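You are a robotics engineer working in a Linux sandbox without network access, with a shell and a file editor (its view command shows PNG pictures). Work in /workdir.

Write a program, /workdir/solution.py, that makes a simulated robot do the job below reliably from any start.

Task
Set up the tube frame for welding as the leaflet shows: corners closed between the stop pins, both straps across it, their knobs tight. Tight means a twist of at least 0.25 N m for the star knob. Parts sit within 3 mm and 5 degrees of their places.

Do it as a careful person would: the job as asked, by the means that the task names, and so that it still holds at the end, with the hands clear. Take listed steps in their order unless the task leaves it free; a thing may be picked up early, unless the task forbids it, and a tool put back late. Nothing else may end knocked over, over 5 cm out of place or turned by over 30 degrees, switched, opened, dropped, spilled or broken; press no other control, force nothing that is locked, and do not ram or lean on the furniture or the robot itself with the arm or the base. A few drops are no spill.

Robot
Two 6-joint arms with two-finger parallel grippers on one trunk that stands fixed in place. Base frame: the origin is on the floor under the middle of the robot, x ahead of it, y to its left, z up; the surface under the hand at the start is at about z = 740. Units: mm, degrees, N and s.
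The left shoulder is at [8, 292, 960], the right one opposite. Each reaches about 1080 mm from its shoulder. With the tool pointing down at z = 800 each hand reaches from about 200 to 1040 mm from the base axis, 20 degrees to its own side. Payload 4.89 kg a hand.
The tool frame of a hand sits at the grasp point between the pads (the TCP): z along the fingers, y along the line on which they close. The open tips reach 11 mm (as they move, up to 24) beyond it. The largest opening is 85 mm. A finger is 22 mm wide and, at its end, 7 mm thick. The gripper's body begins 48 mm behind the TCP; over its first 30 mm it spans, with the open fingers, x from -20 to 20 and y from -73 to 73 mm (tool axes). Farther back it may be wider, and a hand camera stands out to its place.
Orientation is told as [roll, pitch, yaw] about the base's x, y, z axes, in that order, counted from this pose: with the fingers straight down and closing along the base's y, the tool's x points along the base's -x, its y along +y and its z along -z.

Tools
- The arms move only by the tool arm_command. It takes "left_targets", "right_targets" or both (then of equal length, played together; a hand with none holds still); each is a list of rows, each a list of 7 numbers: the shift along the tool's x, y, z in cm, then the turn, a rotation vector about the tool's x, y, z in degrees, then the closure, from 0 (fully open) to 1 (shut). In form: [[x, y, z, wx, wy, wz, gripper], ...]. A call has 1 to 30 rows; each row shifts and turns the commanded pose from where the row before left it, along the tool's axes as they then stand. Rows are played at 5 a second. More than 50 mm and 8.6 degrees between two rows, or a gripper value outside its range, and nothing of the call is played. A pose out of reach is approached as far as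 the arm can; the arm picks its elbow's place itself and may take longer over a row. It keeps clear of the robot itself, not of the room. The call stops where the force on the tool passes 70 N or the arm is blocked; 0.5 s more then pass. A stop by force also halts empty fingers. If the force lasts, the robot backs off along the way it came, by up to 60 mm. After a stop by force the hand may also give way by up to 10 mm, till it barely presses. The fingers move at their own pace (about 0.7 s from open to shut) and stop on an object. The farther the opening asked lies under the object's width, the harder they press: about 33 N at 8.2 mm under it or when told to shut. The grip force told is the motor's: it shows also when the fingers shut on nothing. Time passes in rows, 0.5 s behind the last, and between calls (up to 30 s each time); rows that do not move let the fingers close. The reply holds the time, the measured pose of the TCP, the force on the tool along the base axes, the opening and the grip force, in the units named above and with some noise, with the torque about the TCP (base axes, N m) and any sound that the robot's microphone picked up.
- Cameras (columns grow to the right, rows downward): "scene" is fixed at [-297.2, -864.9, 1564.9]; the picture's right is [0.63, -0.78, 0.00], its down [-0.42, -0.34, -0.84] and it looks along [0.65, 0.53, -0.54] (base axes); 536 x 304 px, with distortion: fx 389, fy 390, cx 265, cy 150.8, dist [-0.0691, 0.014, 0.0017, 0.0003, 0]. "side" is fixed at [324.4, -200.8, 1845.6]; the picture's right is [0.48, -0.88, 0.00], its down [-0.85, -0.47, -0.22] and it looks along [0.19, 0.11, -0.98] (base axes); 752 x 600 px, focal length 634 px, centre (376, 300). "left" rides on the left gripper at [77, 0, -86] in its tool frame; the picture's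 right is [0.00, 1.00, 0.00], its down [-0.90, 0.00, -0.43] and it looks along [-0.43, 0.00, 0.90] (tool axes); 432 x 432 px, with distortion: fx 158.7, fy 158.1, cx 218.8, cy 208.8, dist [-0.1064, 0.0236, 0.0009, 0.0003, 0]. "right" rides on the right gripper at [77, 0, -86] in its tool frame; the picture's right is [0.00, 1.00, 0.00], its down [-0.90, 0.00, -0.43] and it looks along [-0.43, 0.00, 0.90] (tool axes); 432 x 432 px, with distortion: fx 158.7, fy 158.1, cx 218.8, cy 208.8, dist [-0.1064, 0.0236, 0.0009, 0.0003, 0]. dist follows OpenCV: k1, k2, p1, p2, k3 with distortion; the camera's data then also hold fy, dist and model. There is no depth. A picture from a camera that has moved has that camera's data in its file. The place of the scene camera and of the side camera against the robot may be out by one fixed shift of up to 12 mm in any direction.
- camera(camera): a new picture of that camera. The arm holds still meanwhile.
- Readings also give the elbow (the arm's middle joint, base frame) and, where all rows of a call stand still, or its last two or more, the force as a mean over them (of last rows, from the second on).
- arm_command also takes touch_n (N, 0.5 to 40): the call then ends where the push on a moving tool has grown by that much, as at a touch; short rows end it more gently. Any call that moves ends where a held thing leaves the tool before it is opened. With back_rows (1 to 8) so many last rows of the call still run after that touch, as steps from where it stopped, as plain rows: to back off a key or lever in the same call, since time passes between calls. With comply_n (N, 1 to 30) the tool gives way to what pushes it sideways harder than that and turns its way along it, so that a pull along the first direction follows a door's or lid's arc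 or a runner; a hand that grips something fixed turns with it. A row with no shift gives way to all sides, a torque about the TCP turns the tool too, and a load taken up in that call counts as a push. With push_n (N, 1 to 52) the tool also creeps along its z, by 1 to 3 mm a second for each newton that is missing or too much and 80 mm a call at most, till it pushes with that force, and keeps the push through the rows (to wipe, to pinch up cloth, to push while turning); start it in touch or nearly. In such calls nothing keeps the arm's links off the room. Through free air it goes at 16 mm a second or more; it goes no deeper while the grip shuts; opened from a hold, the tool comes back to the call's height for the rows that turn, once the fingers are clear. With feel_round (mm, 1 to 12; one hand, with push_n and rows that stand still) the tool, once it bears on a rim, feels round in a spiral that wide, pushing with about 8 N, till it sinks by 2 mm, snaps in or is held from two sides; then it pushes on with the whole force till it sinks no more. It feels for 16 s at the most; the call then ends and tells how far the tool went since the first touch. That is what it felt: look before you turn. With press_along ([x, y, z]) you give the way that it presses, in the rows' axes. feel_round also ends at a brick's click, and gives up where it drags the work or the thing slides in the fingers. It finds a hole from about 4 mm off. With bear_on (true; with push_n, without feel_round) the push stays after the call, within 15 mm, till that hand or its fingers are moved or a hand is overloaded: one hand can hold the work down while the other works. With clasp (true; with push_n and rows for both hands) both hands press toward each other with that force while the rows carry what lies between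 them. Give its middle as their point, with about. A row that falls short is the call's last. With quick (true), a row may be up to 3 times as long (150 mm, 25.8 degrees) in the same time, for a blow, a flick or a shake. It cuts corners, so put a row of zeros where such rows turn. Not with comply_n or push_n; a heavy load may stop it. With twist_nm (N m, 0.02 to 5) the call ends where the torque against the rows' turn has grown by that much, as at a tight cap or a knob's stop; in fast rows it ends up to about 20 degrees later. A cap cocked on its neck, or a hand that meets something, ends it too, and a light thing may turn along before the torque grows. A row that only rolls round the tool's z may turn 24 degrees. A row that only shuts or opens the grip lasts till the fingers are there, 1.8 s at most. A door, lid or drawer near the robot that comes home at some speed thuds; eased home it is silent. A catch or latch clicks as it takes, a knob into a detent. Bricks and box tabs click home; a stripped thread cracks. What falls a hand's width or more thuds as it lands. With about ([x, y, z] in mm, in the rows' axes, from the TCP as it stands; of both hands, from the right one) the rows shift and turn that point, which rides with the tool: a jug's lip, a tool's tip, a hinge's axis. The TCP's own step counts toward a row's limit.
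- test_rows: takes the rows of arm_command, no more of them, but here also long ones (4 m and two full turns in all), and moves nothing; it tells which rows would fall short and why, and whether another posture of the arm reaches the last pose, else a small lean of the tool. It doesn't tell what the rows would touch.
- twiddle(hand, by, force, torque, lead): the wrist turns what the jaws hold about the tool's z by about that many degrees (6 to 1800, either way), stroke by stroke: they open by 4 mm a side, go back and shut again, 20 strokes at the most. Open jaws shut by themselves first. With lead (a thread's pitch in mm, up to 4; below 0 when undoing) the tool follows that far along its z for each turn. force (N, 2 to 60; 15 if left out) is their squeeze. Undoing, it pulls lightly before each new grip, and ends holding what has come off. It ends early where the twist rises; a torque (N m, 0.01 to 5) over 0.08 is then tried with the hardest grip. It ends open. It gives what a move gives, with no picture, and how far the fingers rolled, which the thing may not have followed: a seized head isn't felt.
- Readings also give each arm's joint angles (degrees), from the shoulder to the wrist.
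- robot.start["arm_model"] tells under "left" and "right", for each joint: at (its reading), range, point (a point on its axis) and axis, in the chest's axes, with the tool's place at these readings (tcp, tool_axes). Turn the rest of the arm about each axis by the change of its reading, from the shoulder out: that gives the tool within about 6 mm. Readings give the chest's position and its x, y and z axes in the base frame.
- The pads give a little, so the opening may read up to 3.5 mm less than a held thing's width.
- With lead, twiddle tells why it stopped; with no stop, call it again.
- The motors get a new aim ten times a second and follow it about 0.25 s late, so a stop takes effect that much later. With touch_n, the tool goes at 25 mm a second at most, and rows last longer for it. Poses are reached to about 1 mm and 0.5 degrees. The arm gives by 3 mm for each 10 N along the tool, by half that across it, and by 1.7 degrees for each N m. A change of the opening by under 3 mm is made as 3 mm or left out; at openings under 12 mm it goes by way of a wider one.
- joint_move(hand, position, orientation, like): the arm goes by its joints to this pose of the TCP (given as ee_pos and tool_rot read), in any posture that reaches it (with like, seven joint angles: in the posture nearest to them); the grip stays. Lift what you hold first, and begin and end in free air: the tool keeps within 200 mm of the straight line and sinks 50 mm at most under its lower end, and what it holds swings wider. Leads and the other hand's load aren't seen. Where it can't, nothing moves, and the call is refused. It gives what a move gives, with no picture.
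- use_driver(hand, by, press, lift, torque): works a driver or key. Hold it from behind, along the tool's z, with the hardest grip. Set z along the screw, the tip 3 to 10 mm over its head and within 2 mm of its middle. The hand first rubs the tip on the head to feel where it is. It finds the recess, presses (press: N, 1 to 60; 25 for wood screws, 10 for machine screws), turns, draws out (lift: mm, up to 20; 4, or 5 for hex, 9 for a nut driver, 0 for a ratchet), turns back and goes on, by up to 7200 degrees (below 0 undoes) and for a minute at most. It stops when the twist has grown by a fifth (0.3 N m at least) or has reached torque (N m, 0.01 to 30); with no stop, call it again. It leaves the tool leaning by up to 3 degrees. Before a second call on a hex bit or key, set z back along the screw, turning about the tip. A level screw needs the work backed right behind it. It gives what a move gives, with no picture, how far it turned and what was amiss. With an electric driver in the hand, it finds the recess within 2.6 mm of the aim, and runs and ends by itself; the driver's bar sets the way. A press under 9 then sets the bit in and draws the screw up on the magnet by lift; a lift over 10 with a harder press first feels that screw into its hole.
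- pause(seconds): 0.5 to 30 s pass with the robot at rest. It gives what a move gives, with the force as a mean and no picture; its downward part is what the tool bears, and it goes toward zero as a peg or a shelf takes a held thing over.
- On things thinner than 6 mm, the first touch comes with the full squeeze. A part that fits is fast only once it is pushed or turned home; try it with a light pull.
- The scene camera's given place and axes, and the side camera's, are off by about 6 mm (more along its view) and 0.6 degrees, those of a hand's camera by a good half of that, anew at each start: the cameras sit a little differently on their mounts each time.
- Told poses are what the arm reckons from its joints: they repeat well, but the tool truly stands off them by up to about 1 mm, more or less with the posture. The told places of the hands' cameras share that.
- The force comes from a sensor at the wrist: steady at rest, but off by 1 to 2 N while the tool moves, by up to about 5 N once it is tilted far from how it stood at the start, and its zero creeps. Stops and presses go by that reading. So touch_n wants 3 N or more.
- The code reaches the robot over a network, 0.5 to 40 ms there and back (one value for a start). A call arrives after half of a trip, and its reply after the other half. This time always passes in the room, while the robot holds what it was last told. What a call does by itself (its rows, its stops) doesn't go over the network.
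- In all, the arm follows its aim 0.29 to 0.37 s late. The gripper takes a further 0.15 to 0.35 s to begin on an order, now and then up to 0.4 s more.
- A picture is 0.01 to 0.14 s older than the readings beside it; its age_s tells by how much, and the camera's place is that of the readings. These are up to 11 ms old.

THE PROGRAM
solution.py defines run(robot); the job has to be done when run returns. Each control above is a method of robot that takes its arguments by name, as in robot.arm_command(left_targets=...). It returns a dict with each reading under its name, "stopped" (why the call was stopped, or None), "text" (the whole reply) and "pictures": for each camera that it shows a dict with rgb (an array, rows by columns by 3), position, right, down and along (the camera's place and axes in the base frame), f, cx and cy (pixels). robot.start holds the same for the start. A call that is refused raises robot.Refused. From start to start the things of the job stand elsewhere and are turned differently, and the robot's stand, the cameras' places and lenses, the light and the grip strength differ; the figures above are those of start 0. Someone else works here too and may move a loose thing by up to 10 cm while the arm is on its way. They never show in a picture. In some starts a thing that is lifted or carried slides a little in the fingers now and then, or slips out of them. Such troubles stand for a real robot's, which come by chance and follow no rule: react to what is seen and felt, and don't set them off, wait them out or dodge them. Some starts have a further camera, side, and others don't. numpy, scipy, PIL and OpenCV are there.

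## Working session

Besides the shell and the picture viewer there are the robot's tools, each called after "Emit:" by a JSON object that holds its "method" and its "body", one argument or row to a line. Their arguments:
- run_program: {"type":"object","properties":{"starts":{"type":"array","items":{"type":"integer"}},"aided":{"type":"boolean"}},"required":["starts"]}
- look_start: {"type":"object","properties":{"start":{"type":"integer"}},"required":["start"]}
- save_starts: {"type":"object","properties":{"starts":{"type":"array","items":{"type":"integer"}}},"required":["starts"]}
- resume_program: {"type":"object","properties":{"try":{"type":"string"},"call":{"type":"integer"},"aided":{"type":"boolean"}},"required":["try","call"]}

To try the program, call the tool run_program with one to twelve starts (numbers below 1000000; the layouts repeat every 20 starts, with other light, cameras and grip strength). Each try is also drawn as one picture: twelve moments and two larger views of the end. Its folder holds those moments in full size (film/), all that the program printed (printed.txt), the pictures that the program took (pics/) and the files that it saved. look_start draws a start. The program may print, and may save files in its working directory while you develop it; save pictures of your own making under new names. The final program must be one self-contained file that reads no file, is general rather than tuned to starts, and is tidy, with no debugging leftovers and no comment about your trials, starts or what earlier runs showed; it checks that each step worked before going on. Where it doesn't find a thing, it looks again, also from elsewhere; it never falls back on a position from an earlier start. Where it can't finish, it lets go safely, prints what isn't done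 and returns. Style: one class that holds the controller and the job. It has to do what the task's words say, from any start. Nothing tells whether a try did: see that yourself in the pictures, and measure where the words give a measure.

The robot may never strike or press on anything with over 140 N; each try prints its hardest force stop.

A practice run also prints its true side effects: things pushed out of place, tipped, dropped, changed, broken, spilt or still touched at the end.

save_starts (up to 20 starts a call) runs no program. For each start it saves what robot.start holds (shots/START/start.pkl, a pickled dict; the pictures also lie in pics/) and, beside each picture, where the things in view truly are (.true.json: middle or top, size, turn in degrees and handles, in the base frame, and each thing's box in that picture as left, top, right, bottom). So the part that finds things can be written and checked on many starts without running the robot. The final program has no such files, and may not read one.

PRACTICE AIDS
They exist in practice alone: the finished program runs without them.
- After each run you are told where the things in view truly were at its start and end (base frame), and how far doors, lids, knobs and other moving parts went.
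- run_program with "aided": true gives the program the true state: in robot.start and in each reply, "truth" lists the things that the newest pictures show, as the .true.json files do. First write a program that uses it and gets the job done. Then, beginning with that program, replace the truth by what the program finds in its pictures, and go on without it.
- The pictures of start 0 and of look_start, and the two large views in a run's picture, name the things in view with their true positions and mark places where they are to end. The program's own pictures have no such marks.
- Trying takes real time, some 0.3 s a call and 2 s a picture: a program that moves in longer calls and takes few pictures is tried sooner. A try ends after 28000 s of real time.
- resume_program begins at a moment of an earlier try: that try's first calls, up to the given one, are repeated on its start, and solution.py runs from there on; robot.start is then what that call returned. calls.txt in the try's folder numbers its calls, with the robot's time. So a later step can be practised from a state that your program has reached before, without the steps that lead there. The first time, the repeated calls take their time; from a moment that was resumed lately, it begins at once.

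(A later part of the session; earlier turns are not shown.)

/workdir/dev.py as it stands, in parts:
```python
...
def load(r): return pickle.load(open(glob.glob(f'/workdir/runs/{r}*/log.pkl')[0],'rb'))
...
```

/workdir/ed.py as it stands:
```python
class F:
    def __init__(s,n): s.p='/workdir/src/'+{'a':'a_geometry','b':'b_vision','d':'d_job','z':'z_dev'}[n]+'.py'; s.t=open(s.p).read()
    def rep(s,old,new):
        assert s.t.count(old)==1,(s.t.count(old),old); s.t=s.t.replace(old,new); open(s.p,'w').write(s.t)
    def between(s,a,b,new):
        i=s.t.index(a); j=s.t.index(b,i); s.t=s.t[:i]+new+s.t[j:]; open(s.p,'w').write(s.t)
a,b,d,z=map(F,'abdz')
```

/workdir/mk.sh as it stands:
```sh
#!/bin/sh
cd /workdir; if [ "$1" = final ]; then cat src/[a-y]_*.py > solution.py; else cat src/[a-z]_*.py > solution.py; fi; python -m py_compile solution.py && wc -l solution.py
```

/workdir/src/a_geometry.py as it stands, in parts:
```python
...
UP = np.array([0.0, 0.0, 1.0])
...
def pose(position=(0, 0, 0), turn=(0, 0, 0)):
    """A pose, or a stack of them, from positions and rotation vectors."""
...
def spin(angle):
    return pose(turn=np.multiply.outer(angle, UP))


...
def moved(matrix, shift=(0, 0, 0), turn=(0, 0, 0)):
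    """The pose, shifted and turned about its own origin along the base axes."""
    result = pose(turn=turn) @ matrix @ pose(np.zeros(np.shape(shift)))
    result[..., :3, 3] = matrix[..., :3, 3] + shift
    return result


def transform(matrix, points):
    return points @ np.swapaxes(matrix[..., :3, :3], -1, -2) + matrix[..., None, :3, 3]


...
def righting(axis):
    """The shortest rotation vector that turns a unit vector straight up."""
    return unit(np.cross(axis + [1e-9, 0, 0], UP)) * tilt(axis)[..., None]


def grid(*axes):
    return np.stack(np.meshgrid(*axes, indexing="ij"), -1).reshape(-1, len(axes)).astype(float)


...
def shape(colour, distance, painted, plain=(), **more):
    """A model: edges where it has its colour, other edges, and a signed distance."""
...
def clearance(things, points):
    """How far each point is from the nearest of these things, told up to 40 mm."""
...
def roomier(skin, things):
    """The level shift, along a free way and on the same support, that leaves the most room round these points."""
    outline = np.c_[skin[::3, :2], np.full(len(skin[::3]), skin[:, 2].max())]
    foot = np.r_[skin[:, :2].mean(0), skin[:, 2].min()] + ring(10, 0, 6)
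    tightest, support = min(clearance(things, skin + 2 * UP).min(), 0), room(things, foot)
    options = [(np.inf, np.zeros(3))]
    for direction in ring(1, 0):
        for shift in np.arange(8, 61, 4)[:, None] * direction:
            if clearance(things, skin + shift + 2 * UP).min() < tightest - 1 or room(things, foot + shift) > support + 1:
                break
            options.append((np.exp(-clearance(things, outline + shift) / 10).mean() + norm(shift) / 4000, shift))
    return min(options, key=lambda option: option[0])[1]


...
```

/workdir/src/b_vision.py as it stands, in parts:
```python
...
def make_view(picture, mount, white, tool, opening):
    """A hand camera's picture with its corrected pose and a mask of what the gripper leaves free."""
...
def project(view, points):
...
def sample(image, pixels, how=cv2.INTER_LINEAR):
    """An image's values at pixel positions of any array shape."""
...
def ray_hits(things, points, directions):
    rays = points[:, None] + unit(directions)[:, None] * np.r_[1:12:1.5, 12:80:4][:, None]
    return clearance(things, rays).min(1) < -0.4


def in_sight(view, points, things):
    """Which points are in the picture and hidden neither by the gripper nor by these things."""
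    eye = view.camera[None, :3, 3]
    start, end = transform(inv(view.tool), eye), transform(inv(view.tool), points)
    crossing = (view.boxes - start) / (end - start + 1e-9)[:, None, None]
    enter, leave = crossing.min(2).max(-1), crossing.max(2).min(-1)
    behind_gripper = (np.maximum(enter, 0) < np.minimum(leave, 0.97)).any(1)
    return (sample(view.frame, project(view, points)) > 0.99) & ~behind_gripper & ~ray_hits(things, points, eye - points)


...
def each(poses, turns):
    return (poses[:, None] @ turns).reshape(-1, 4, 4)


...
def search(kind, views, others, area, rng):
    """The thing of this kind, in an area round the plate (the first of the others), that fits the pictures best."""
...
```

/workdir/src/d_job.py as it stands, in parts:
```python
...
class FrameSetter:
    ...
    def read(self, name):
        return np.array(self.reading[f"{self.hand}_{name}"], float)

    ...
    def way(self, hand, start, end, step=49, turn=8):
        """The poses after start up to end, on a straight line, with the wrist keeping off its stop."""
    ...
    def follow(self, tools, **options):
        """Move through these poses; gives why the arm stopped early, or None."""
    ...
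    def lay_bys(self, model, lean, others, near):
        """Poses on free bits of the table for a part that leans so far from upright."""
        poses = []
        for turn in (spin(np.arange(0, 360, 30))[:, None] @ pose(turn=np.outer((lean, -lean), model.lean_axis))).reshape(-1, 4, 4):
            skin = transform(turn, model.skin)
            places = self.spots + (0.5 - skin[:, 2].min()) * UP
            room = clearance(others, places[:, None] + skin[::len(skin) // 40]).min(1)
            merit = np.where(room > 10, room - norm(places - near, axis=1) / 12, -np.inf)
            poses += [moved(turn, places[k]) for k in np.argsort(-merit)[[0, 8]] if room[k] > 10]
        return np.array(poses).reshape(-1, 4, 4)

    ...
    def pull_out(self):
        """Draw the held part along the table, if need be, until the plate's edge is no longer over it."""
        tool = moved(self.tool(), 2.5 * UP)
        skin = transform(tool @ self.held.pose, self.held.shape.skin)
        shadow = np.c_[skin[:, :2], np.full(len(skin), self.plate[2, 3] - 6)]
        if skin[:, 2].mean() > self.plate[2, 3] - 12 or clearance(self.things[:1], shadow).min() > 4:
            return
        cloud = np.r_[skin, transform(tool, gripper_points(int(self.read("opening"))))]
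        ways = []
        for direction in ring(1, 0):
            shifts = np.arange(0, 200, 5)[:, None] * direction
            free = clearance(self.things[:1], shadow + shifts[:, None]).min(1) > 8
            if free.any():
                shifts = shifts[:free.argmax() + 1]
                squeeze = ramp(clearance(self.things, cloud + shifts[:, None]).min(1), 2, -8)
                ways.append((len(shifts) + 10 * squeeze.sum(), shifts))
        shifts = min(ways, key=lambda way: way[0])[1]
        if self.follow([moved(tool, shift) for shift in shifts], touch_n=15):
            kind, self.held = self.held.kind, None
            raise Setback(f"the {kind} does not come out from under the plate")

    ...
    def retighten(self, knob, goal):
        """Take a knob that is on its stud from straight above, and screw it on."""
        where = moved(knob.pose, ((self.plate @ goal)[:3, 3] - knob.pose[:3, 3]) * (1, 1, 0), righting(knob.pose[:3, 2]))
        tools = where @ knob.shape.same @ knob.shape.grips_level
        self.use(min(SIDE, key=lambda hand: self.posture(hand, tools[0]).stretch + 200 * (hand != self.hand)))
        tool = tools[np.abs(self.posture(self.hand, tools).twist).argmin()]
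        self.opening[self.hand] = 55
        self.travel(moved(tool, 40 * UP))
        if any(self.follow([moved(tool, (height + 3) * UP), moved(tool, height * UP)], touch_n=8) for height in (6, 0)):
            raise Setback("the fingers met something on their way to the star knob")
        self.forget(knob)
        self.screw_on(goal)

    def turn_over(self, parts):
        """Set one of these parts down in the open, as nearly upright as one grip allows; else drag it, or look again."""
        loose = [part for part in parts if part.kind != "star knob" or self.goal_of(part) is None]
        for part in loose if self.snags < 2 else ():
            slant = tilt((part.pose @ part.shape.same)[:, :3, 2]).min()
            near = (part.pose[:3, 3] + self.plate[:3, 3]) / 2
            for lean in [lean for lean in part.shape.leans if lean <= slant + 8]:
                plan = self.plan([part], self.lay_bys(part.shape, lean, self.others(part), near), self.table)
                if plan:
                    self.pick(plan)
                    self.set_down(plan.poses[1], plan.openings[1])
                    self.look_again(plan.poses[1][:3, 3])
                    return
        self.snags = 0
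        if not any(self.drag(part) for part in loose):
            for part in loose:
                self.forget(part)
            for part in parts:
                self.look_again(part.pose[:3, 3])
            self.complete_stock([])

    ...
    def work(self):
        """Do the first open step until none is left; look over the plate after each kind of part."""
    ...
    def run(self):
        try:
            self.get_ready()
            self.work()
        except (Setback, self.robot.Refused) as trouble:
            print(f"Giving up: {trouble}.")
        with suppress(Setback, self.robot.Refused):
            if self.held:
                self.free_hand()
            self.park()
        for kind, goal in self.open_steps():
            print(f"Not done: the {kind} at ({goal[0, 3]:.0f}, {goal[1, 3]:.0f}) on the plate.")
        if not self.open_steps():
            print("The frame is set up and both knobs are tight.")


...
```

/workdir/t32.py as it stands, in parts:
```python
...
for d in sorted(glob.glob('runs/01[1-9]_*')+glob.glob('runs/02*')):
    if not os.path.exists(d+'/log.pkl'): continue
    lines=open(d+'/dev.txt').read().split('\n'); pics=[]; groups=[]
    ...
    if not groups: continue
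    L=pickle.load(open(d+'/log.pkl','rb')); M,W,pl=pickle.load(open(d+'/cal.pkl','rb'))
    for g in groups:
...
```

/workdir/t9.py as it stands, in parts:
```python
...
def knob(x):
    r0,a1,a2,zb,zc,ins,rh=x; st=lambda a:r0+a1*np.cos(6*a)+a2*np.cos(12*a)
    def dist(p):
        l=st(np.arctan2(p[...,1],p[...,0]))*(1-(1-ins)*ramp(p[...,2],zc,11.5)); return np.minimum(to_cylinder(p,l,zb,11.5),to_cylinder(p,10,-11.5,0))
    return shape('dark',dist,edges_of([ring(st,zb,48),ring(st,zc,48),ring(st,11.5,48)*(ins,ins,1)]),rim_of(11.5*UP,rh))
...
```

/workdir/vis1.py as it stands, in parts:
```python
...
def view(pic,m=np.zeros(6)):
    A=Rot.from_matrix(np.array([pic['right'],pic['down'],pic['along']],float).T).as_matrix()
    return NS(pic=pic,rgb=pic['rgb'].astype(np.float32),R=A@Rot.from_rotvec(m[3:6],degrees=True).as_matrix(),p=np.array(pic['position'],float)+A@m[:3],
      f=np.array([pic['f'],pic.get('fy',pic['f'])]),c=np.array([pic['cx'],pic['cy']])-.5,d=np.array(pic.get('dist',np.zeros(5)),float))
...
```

```bash
cd /workdir && grep -n -B12 -A40 "SETBACK" runs/028_start30/dev.txt | cut -c1-200 | grep -v "stop pin\|pic " | head -60; echo; awk 'length>120{print FILENAME": "FNR": "length}' src/[a-d]*.py; python -m pyflakes src/a_geometry.py 2>&1 | head -3; grep -h -o "'sound[^}]*}" runs/02[0-8]_*/dev.txt | sort | uniq -c
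```

```text
359-   fit short tube [ 714.29 -164.16  784.7 ] yaw 0.1 tilt 0.0 R e0.81 c0.86 n21 | err [-0.71 -0.16  0.7 ] yaw 0.0 tilt 0
360-FILL short tube [  0. 124.] after call 199 cpu 64
361-PLAN 0.1s ('left', 11.1, array([-29.  ,   0.  ,  14.94]), [(0.0, 116.0), (0.0, 0.0)], [36, 36])
362-     c 200 t367 l  [750.9, 284.8, 856.5] [0.0, 0.1, 27.1] F [-0.1, -0.1, 0.5] T [0.01, -0.06, -0.01] op 36.4  
363-     c 201 t370 l  [779.7, 477.2, 846.6] [0.0, 0.1, 115.5] F [0.5, -0.3, 0.5] T [0.03, 0.01, 0.0] op 36.4  
365-   fit short tube [791.9  451.14 752.71] yaw -64.4 tilt 0.0 R e0.97 c0.93 n32 | err [0.9  0.14 0.71] yaw -65.0 tilt 0
366-     c 203 t372 l  [779.8, 477.4, 795.1] [0.1, -0.4, 115.5] F [0.2, 0.2, 0.5] T [-0.03, -0.02, 0.01] op 36.4  
367-     c 204 t373 l {'touch_n': 8} [778.8, 477.7, 775.5] [-0.1, 0.1, 116.0] F [0.2, 0.1, 0.6] T [-0.03, -0.02, 0.01] op 36.4  
368-     c 205 t374 l {'touch_n': 8} [779.3, 476.3, 767.6] [-0.1, 0.1, 115.5] F [0.4, -0.1, 0.9] T [0.01, 0.02, 0.01] op 36.4  
369-     c 206 t376 l  [780.1, 477.1, 767.7] [-0.1, 0.1, 115.5] F [0.4, 0.0, 0.5] T [-0.02, 0.02, 0.01] op 0.0  
370:SETBACK the fingers did not close on the short tube
371-RECOVER after call 206
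372-     c 207 t377 l  [780.1, 477.1, 767.7] [-0.1, 0.1, 115.5] F [0.5, 0.0, 0.3] T [-0.02, 0.03, -0.01] op 10.0  
373-     c 208 t379 l  [779.4, 476.8, 807.7] [-0.1, 0.1, 115.5] F [0.7, 0.5, -0.1] T [-0.1, 0.06, 0.0] op 10.0  
374-     c 209 t383 l  [789.9, 428.8, 911.8] [0.2, 0.1, -0.1] F [0.0, 0.1, -0.2] T [-0.01, -0.04, -0.02] op 85.2  
376-     c 211 t385 l  [908.9, 431.0, 912.1] [0.0, -0.1, 0.0] F [0.2, 0.0, 0.6] T [-0.02, -0.01, -0.01] op 85.2  
378-     c 213 t388 l  [788.9, 376.7, 912.3] [-0.1, 0.0, 0.0] F [0.5, 0.2, 0.5] T [-0.03, 0.03, 0.0] op 85.2  
380-STOCK
383-   fit long tube [794.58 -42.26 784.7 ] yaw 92.4 tilt 0.0 R e0.99 c0.41 n15 | err [ 4.58 -2.26  0.7 ] yaw 90.0 tilt 0
384-   SEARCH short tube [694.23 471.17 752.7 ] yaw 116.1 tilt 180.0 R e0.87 c0.78 n93 | err [ 0.23 -0.83  0.7 ] yaw -64.0 tilt 0
385-STOCK lacking [] gaps []
386-FILL short tube [  0. 124.] after call 214 cpu 70
387-PLAN 0.1s ('left', 11.3, array([-29.  ,   0.  ,  14.94]), [(0.0, 116.0), (0.0, 0.0)], [36, 36])
388-     c 215 t399 l  [682.0, 496.7, 845.5] [0.2, 0.1, 116.2] F [0.2, -0.4, 0.2] T [0.05, -0.01, 0.0] op 36.4  
390-   fit short tube [694.07 471.86 752.7 ] yaw -63.8 tilt 0.0 R e0.89 c0.93 n32 | err [ 0.07 -0.14  0.7 ] yaw -64.0 tilt 0
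391-     c 217 t400 l  [681.5, 498.4, 794.8] [-0.2, -0.1, 116.1] F [0.3, 0.2, 0.4] T [-0.03, 0.02, 0.02] op 36.4  
392-     c 218 t402 l {'touch_n': 8} [680.9, 497.7, 775.4] [0.2, 0.1, 116.1] F [0.8, 0.4, 1.1] T [-0.07, 0.06, 0.01] op 36.4  
393-     c 219 t403 l {'touch_n': 8} [681.1, 498.0, 767.7] [-0.2, -0.1, 116.1] F [0.7, 0.1, 0.8] T [-0.02, 0.04, 0.01] op 36.4  
394-     c 220 t405 l  [681.1, 498.0, 767.7] [-0.2, -0.1, 116.1] F [0.7, 0.3, 1.5] T [-0.12, 0.08, -0.01] op 25.2  
396-   fit short tube [694.35 471.58 752.7 ] yaw -63.9 tilt 0.2  e0.85 c0.87 n32 | err [ 0.35 -0.42 -0.3 ] yaw -64.0 tilt 0
397-   fit short tube [694.31 471.73 752.7 ] yaw -63.9 tilt 0.2  e0.88 c0.87 n32 | err [ 0.31 -0.27 -0.3 ] yaw -64.0 tilt 0
398-HOLD short tube guess  err [-0.02 -0.18 -0.3 ] yaw -64.0 tilt 0 tilt 0.2 => chosen  err [ 0.31 -0.27 -0.3 ]  tilt 0.2
399-     c 222 t411 l  [745.5, 118.6, 840.7] [-0.1, 0.0, 0.4] F [0.5, 0.2, -2.1] T [-0.04, -0.05, 0.0] op 24.8  
401-   fit short tube [716.15 118.26 826.44] yaw -179.6 tilt 0.2  e0.96 c0.86 n30 | err [ 0.15 -0.74  1.44] yaw -180.0 tilt 0
402-   fit short tube [716.21 118.27 825.75] yaw -179.6 tilt 0.1  e0.91 c0.84 n31 | err [ 0.21 -0.73  0.75] yaw -180.0 tilt 0
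403-HOLD short tube guess  err [ 0.07 -0.89  0.75] yaw -180.0 tilt 0 tilt 0.1 => chosen  err [ 0.21 -0.73  0.75]  tilt 0.1
404-   fit plate [715.65 -40.65 772.86] yaw 0.1 tilt 0.0  e0.99 c0.00 n156
405-     c 224 t413 l {'touch_n': 10} [744.7, 79.9, 831.7] [15.1, -0.1, -0.3] F [0.7, -0.6, -2.4] T [0.08, -0.01, 0.02] op 24.8  
406-     height 31.8
407-     c 225 t416 l {'touch_n': 8} [745.0, 83.4, 820.9] [0.0, 0.1, 0.2] F [-0.6, 0.0, -1.9] T [0.02, -0.15, 0.0] op 24.8  
408-     height 20.7
409-     c 226 t420 l {'touch_n': 12} [745.0, 83.6, 799.7] [0.0, 0.0, 0.2] F [0.2, 0.1, -1.3] T [-0.03, -0.13, 0.01] op 24.8 stopped in row 14 (left hand): the force on the tool changed by as muc 
410-     height -0.6

src/a_geometry.py: 374: 121
src/b_vision.py: 88: 121
src/d_job.py: 340: 131
src/d_job.py: 618: 121
src/d_job.py: 630: 121
python3.13: No module named pyflakes
```

```bash
cd /workdir && ls shots/0 shots/0/pics; python - <<'E'
import json,glob
f=sorted(glob.glob('shots/0/pics/*.true.json'))[0]
d=json.load(open(f)); print(f); 
for x in (d if isinstance(d,list) else d.get('things',d)): print(str(x)[:250])
E
```

```text
shots/0:
pics
start.pkl

shots/0/pics:
000_left.json
000_left.png
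000_left.true.json
000_right.json
000_right.png
000_right.true.json
000_scene.json
000_scene.png
000_scene.true.json
000_side.json
000_side.png
000_side.true.json
shots/0/pics/000_left.true.json
{'name': 'stop pin', 'centre': [525.0, -382.0, 766.0], 'size': [25.0, 25.0, 41.0], 'yaw': -90.0, 'tilt': 0, 'foot_top_z': [745.0, 786.0], 'box': [43, 154, 60, 165]}
{'name': 'stop pin', 'centre': [525.0, -440.0, 766.0], 'size': [25.0, 25.0, 41.0], 'yaw': -90.0, 'tilt': 0, 'foot_top_z': [745.0, 786.0], 'box': [23, 154, 42, 165]}
{'name': 'stop pin', 'centre': [525.0, -498.0, 766.0], 'size': [25.0, 25.0, 41.0], 'yaw': -90.0, 'tilt': 0, 'foot_top_z': [745.0, 786.0], 'box': [0, 154, 22, 165]}
{'name': 'stop pin', 'centre': [585.0, -382.0, 766.0], 'size': [25.0, 25.0, 41.0], 'yaw': -90.0, 'tilt': 0, 'foot_top_z': [745.0, 786.0], 'box': [53, 175, 67, 186]}
{'name': 'stop pin', 'centre': [585.0, -440.0, 766.0], 'size': [25.0, 25.0, 41.0], 'yaw': -90.0, 'tilt': 0, 'foot_top_z': [745.0, 786.0], 'box': [34, 176, 51, 186]}
{'name': 'stop pin', 'centre': [585.0, -498.0, 766.0], 'size': [25.0, 25.0, 41.0], 'yaw': -90.0, 'tilt': 0, 'foot_top_z': [745.0, 786.0], 'box': [15, 176, 33, 186]}
{'name': 'long mitered tube', 'centre': [684.0, 94.0, 752.0], 'size': [273.0, 25.0, 25.0], 'yaw': 0.0, 'tilt': 0, 'foot_top_z': [740.0, 765.0], 'box': [222, 162, 232, 249]}
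{'name': 'short mitered tube', 'centre': [660.0, 196.0, 752.0], 'size': [173.0, 25.0, 25.0], 'yaw': 176.0, 'tilt': 0, 'foot_top_z': [740.0, 765.0], 'box': [253, 173, 272, 229]}
{'name': 'long mitered tube', 'centre': [702.0, 139.0, 752.0], 'size': [273.0, 25.0, 25.0], 'yaw': 0.0, 'tilt': 0, 'foot_top_z': [740.0, 765.0], 'box': [234, 169, 248, 253]}
{'name': 'short mitered tube', 'centre': [674.0, 272.0, 752.0], 'size': [173.0, 25.0, 25.0], 'yaw': 168.0, 'tilt': 0, 'foot_top_z': [740.0, 765.0], 'box': [273, 180, 303, 234]}
{'name': 'clamp strap', 'centre': [669.0, -450.0, 745.0], 'size': [168.0, 26.0, 10.0], 'yaw': -96.0, 'tilt': 0, 'foot_top_z': [740.0, 750.0], 'box': [33, 196, 85, 210]}
{'name': 'clamp strap', 'centre': [726.0, -490.0, 745.0], 'size': [168.0, 26.0, 10.0], 'yaw': -92.0, 'tilt': 0, 'foot_top_z': [740.0, 750.0], 'box': [32, 213, 80, 223]}
{'name': 'star knob', 'centre': [746.0, -346.0, 751.0], 'size': [41.0, 37.0, 23.0], 'yaw': -96.0, 'tilt': 0, 'foot_top_z': [740.0, 763.0], 'box': [86, 220, 99, 232]}
{'name': 'star knob', 'centre': [816.0, -487.0, 751.0], 'size': [41.0, 37.0, 23.0], 'yaw': -93.0, 'tilt': 0, 'foot_top_z': [740.0, 763.0], 'box': [58, 237, 71, 247]}
```

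```bash
cd /workdir && python - <<'E'
from ed import *
a.rep('''            if clearance(things, skin + shift + 2 * UP).min() < tightest - 1 or room(things, foot + shift) > support + 1:
                break
''','''            blocked = clearance(things, skin + shift + 2 * UP).min() < tightest - 1
            if blocked or room(things, foot + shift) > support + 1:
                break
''')
b.rep('''    return (sample(view.frame, project(view, points)) > 0.99) & ~behind_gripper & ~ray_hits(things, points, eye - points)
''','''    in_picture = sample(view.frame, project(view, points)) > 0.99
    return in_picture & ~behind_gripper & ~ray_hits(things, points, eye - points)
''')
d.rep('''        poses = []
        for turn in (spin(np.arange(0, 360, 30))[:, None] @ pose(turn=np.outer((lean, -lean), model.lean_axis))).reshape(-1, 4, 4):
            skin = transform(turn, model.skin)
            places = self.spots + (0.5 - skin[:, 2].min()) * UP
            room = clearance(others, places[:, None] + skin[::len(skin) // 40]).min(1)
            merit = np.where(room > 10, room - norm(places - near, axis=1) / 12, -np.inf)
            poses += [moved(turn, places[k]) for k in np.argsort(-merit)[[0, 8]] if room[k] > 10]
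''','''        poses = []
        for turn in each(spin(np.arange(0, 360, 30)), pose(turn=np.outer((lean, -lean), model.lean_axis))):
            skin = transform(turn, model.skin)
            places = self.spots + (0.5 - skin[:, 2].min()) * UP
            space = clearance(others, places[:, None] + skin[::len(skin) // 40]).min(1)
            merit = np.where(space > 10, space - norm(places - near, axis=1) / 12, -np.inf)
            poses += [moved(turn, places[k]) for k in np.argsort(-merit)[[0, 8]] if space[k] > 10]
''')
d.rep('''        where = moved(knob.pose, ((self.plate @ goal)[:3, 3] - knob.pose[:3, 3]) * (1, 1, 0), righting(knob.pose[:3, 2]))
        tools = where @ knob.shape.same @ knob.shape.grips_level
''','''        to_stud = (self.plate @ goal - knob.pose)[:3, 3] * (1, 1, 0)
        tools = moved(knob.pose, to_stud, righting(knob.pose[:3, 2])) @ knob.shape.same @ knob.shape.grips_level
''')
d.rep('''"""Set one of these parts down in the open, as nearly upright as one grip allows; else drag it, or look again."""''',
'''"""Set one of these parts down in the open, as upright as one grip allows; else drag it, or look again."""''')
E
./mk.sh; awk 'length>120{print FILENAME": "FNR": "length}' src/[a-d]*.py; ls shots | tr '\n' ' '; ls runs | tr '\n' ' '
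```

```text
1655 solution.py
0 1 10 11 12 13 14 15 16 17 18 19 2 3 4 5 6 7 8 9 002_start5 003_start5 004_start5 005_start5 006_start5 007_start0 008_start1 008_start11 008_start12 008_start14 008_start18 008_start2 008_start3 008_start4 008_start6 008_start7 008_start8 008_start9 009_start3 010_start3 011_start0 011_start18 011_start5 012_start0 012_start12 012_start5 012_start9 013_start12 014_start1 014_start12 014_start2 014_start4 014_start5 014_start6 014_start7 014_start9 015_start9 016_start10 016_start11 016_start13 016_start14 016_start15 016_start8 017_start14 018_start14 019_start10 020_start10 020_start11 020_start14 020_start16 020_start17 020_start19 020_start8 021_start10 021_start11 021_start14 021_start16 021_start8 022_start11 023_start20 023_start21 023_start22 023_start23 023_start24 023_start25 023_start26 023_start27 024_start23 025_start20 026_start26 027_start26 028_start28 028_start29 028_start30 028_start31 
```

```bash
cd /workdir && cat > t36.py <<'E'
import glob,pickle,re,sys,numpy as np,cv2
exec(open('src/a_geometry.py').read()+open('src/b_vision.py').read())
best={}
for d in sorted(glob.glob('runs/*')):
    n=int(re.search(r'start(\d+)',d).group(1))%20
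    try: L=pickle.load(open(d+'/log.pkl','rb')); mount,white,plate=pickle.load(open(d+'/cal.pkl','rb'))
    except Exception: continue
    if len(L)<40 or 'things' not in L[-1]: continue
    lf=[t for t in L[-1]['things'] if t[0]=='leaflet']
    if not lf: print(d,'no leaflet'); continue
    M=lf[0][1]@pose(turn=(0,-63,0))
    pts=transform(M,grid(np.linspace(148,-148,198),np.linspace(210,-210,280),[0])).reshape(198,280,3)
    opts=[]
    for p in L[:40]:
        v=make_view(p,mount[p['cam']],white[p['cam']],np.eye(4),85)
        px=project(v,pts); ok=sample(v.frame,px).mean(); area=cv2.contourArea(px[[0,0,-1,-1],[0,-1,-1,0]].astype(np.float32))
        opts.append((ok**4*area,sample(p['rgb'],px,cv2.INTER_CUBIC)))
    im=max(opts,key=lambda o:o[0])[1].copy(); cv2.putText(im,str(n),(2,14),0,0.5,(255,0,0),1); best[n]=im
print(sorted(best))
ims=[best.get(k,np.zeros((198,280,3),np.uint8)) for k in range(20)]
cv2.imwrite('v/leaflets.png',np.vstack([np.hstack(ims[i:i+5]) for i in range(0,20,5)])[...,::-1])
E
python t36.py
```

```text
[0, 1, 2, 3, 4, 5, 6, 7, 8, 9, 10, 11, 12, 13, 14, 15, 16, 17, 18, 19]
```

View /workdir/v/leaflets.png

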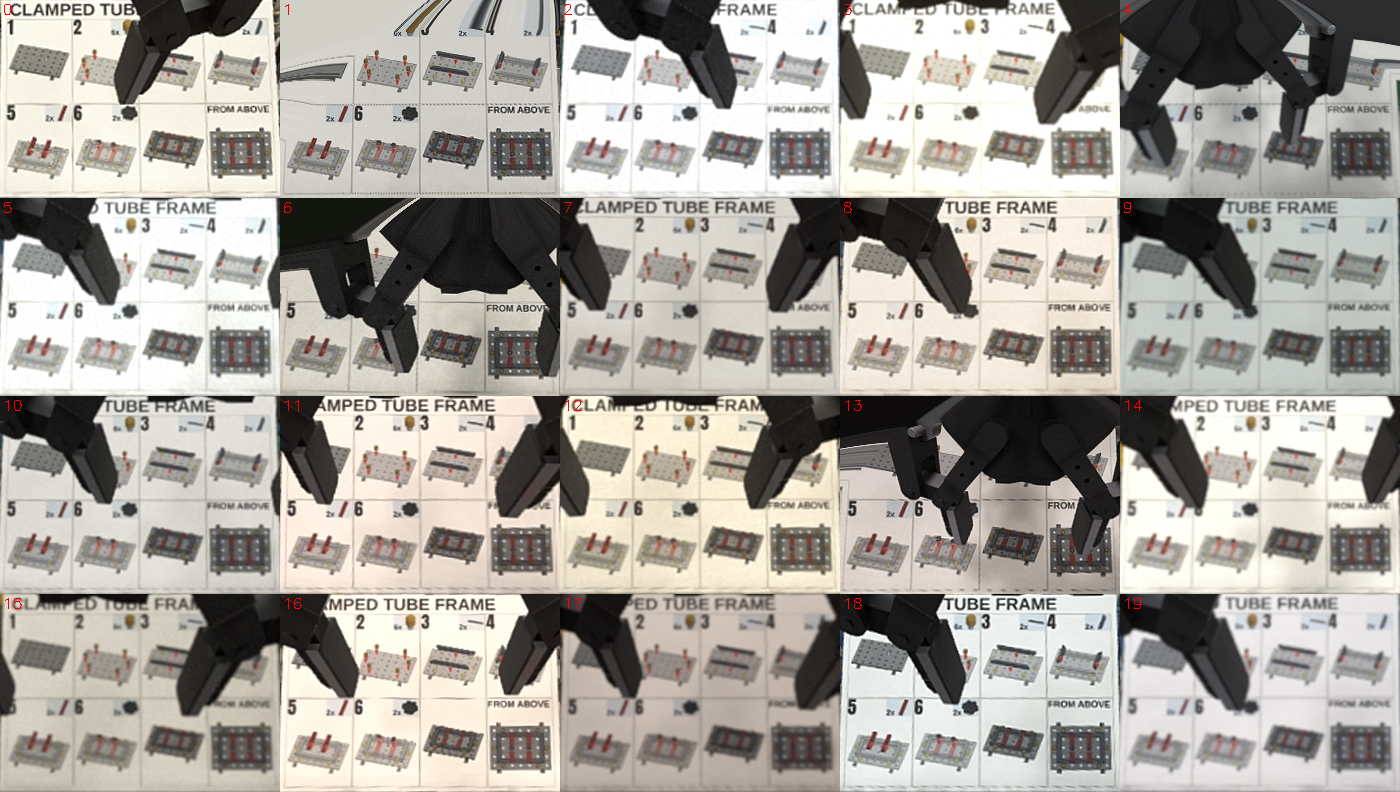

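```bash
cd /workdir && python - <<'E'
from ed import *
d.rep('''        shifts = min(ways, key=lambda way: way[0])[1]
        if self.follow([moved(tool, shift) for shift in shifts], touch_n=15):
''','''        if not ways or self.follow(moved(tool, min(ways, key=lambda way: way[0])[1]), touch_n=15):
''')
d.rep('''            self.work()
        except (Setback, self.robot.Refused) as trouble:
''','''            self.work()
        except Exception as trouble:    # whatever it was, the hand still has to let go and get clear
''')
E
./mk.sh; grep -n "FILL\|RECOVER\|SETBACK" runs/026_start26/dev.txt | head -30; echo "026_start26 373" > resume.txt
```

```text
1654 solution.py
1:RECOVER after call 324
25:FILL star knob [  0. -50.] after call 332 cpu 3
70:FILL star knob [  0. -50.] after call 352 cpu 9
95:SETBACK the grip shut on nothing
96:RECOVER after call 365
122:FILL star knob [  0. -50.] after call 373 cpu 19
155:FILL star knob [  0. -50.] after call 383 cpu 36
188:FILL star knob [  0. -50.] after call 393 cpu 54
221:FILL star knob [  0. -50.] after call 403 cpu 72
254:FILL star knob [  0. -50.] after call 413 cpu 91
287:FILL star knob [  0. -50.] after call 423 cpu 109
320:FILL star knob [  0. -50.] after call 433 cpu 131
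353:FILL star knob [  0. -50.] after call 443 cpu 149
386:FILL star knob [  0. -50.] after call 453 cpu 166
```

Emit:
{"method": "resume_program", "body": {
  "try": "026_start26",
  "call": 373,
  "aided": true
}}

```text
start 26: the program ran to its end; ended at 1087 s after 56 calls; force stops 0; side effects: none; picture: runs/029_start26/film.png
truly, at the start (base frame, mm): stop pin middle [525.0, -282.0, 766.0], turned -90.0 degrees; stop pin middle [525.0, -340.0, 766.0], turned -90.0 degrees; stop pin middle [525.0, -398.0, 766.0], turned -90.0 degrees; stop pin middle [585.0, -282.0, 766.0], turned -90.0 degrees; stop pin middle [585.0, -340.0, 766.0], turned -90.0 degrees; stop pin middle [585.0, -398.0, 766.0], turned -90.0 degrees; long mitered tube middle [684.0, 187.0, 752.0], turned 6.0 degrees; short mitered tube middle [600.0, 310.0, 752.0], turned -180.0 degrees; long mitered tube middle [598.0, 259.0, 752.0], turned 2.0 degrees; short mitered tube middle [563.0, 436.0, 752.0], turned 68.0 degrees; clamp strap middle [665.0, -294.0, 745.0], turned -99.0 degrees; clamp strap middle [728.0, -360.0, 745.0], turned -90.0 degrees; star knob middle [803.0, -305.0, 751.0], turned 105.0 degrees; star knob middle [903.0, -318.0, 751.0], turned -8.0 degrees
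truly, at the end (base frame, mm): stop pin middle [665.0, 110.0, 776.0], turned -56.0 degrees; stop pin middle [765.0, -140.0, 776.0], turned -85.0 degrees; stop pin middle [565.0, -140.0, 776.0], turned -66.0 degrees; stop pin middle [765.0, 60.0, 776.0], turned -71.0 degrees; stop pin middle [565.0, 60.0, 776.0], turned -53.0 degrees; stop pin middle [665.0, -190.0, 776.0], turned -73.0 degrees; long mitered tube middle [740.0, -40.0, 784.0], turned 90.0 degrees; short mitered tube middle [666.0, 84.0, 784.0], turned 180.0 degrees; long mitered tube middle [590.0, -41.0, 784.0], turned -90.0 degrees; short mitered tube middle [665.0, -165.0, 784.0], turned 0.0 degrees; clamp strap middle [665.0, -90.0, 802.0], turned 180.0 degrees; clamp strap middle [665.0, 10.0, 802.0], turned -180.0 degrees; star knob middle [665.0, 10.0, 818.0], turned 149.0 degrees; star knob middle [665.0, -90.0, 818.0], turned 28.0 degrees
The frame is set up and both knobs are tight.
```

```bash
cd /workdir && grep "FILL\|RECOVER\|SETBACK\|PLAN.*(\|SEARCH\|HOLD\|push_n\|height" runs/029_start26/dev.txt | cut -c1-220 | head -70
```

```text
FILL star knob [  0. -50.] after call 373 cpu 1
PLAN 2.4s ('right', 63.6, array([ 23.09, -27.52,   5.  ]), [(40.0, 37.0), (50.0, 30.0)], [24, 24])
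HOLD star knob guess  err [-2.73 -1.68 -0.35] yaw 35.0 tilt 91 tilt 90.6 => chosen  err [-2.9  -1.77 -0.5 ]  tilt 90.6
     height 1.9
   SEARCH star knob [ 690.14 -298.64  758.66] yaw -151.5 tilt 90.0 R e0.81 c0.97 n334 | err [ 0.14 -0.64 -0.34] yaw 30.0 tilt 90
FILL star knob [  0. -50.] after call 392 cpu 18
PLAN 0.0s ('right', 38.6, array([-6.91, -3.99, 12.98]), [(45.0, -61.0), (45.0, 30.0)], [52, 52])
HOLD star knob guess  err [ 0.64 -0.15 -0.34] yaw 31.0 tilt 90 tilt 90.0 => chosen  err [ 0.67 -0.01 -0.24]  tilt 90.0
HOLD star knob guess  err [-0.61  0.22 -0.31] yaw 60.0 tilt 1 tilt 0.1 => chosen  err [-0.72 -0.18 -0.49]  tilt 0.2
     height 6.4
     height 0.0
```

```bash
cd /workdir && ls hook.py 2>&1; ./mk.sh final; grep -n "truth\|open(\|pickle\|import os\|start [0-9]" solution.py; awk 'length>120' solution.py | wc -l; tail -22 solution.py
```

```text
ls: cannot access 'hook.py': No such file or directory
1570 solution.py
0
            except (Setback, self.robot.Refused) as trouble:
                print(f"Placing a {kind}: {trouble}.")
                self.recover()

    def run(self):
        try:
            self.get_ready()
            self.work()
        except Exception as trouble:    # whatever it was, the hand still has to let go and get clear
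            print(f"Giving up: {trouble}.")
        with suppress(Setback, self.robot.Refused):
            if self.held:
                self.free_hand()
            self.park()
        for kind, goal in self.open_steps():
            print(f"Not done: the {kind} at ({goal[0, 3]:.0f}, {goal[1, 3]:.0f}) on the plate.")
        if not self.open_steps():
            print("The frame is set up and both knobs are tight.")


def run(robot):
    FrameSetter(robot).run()
```

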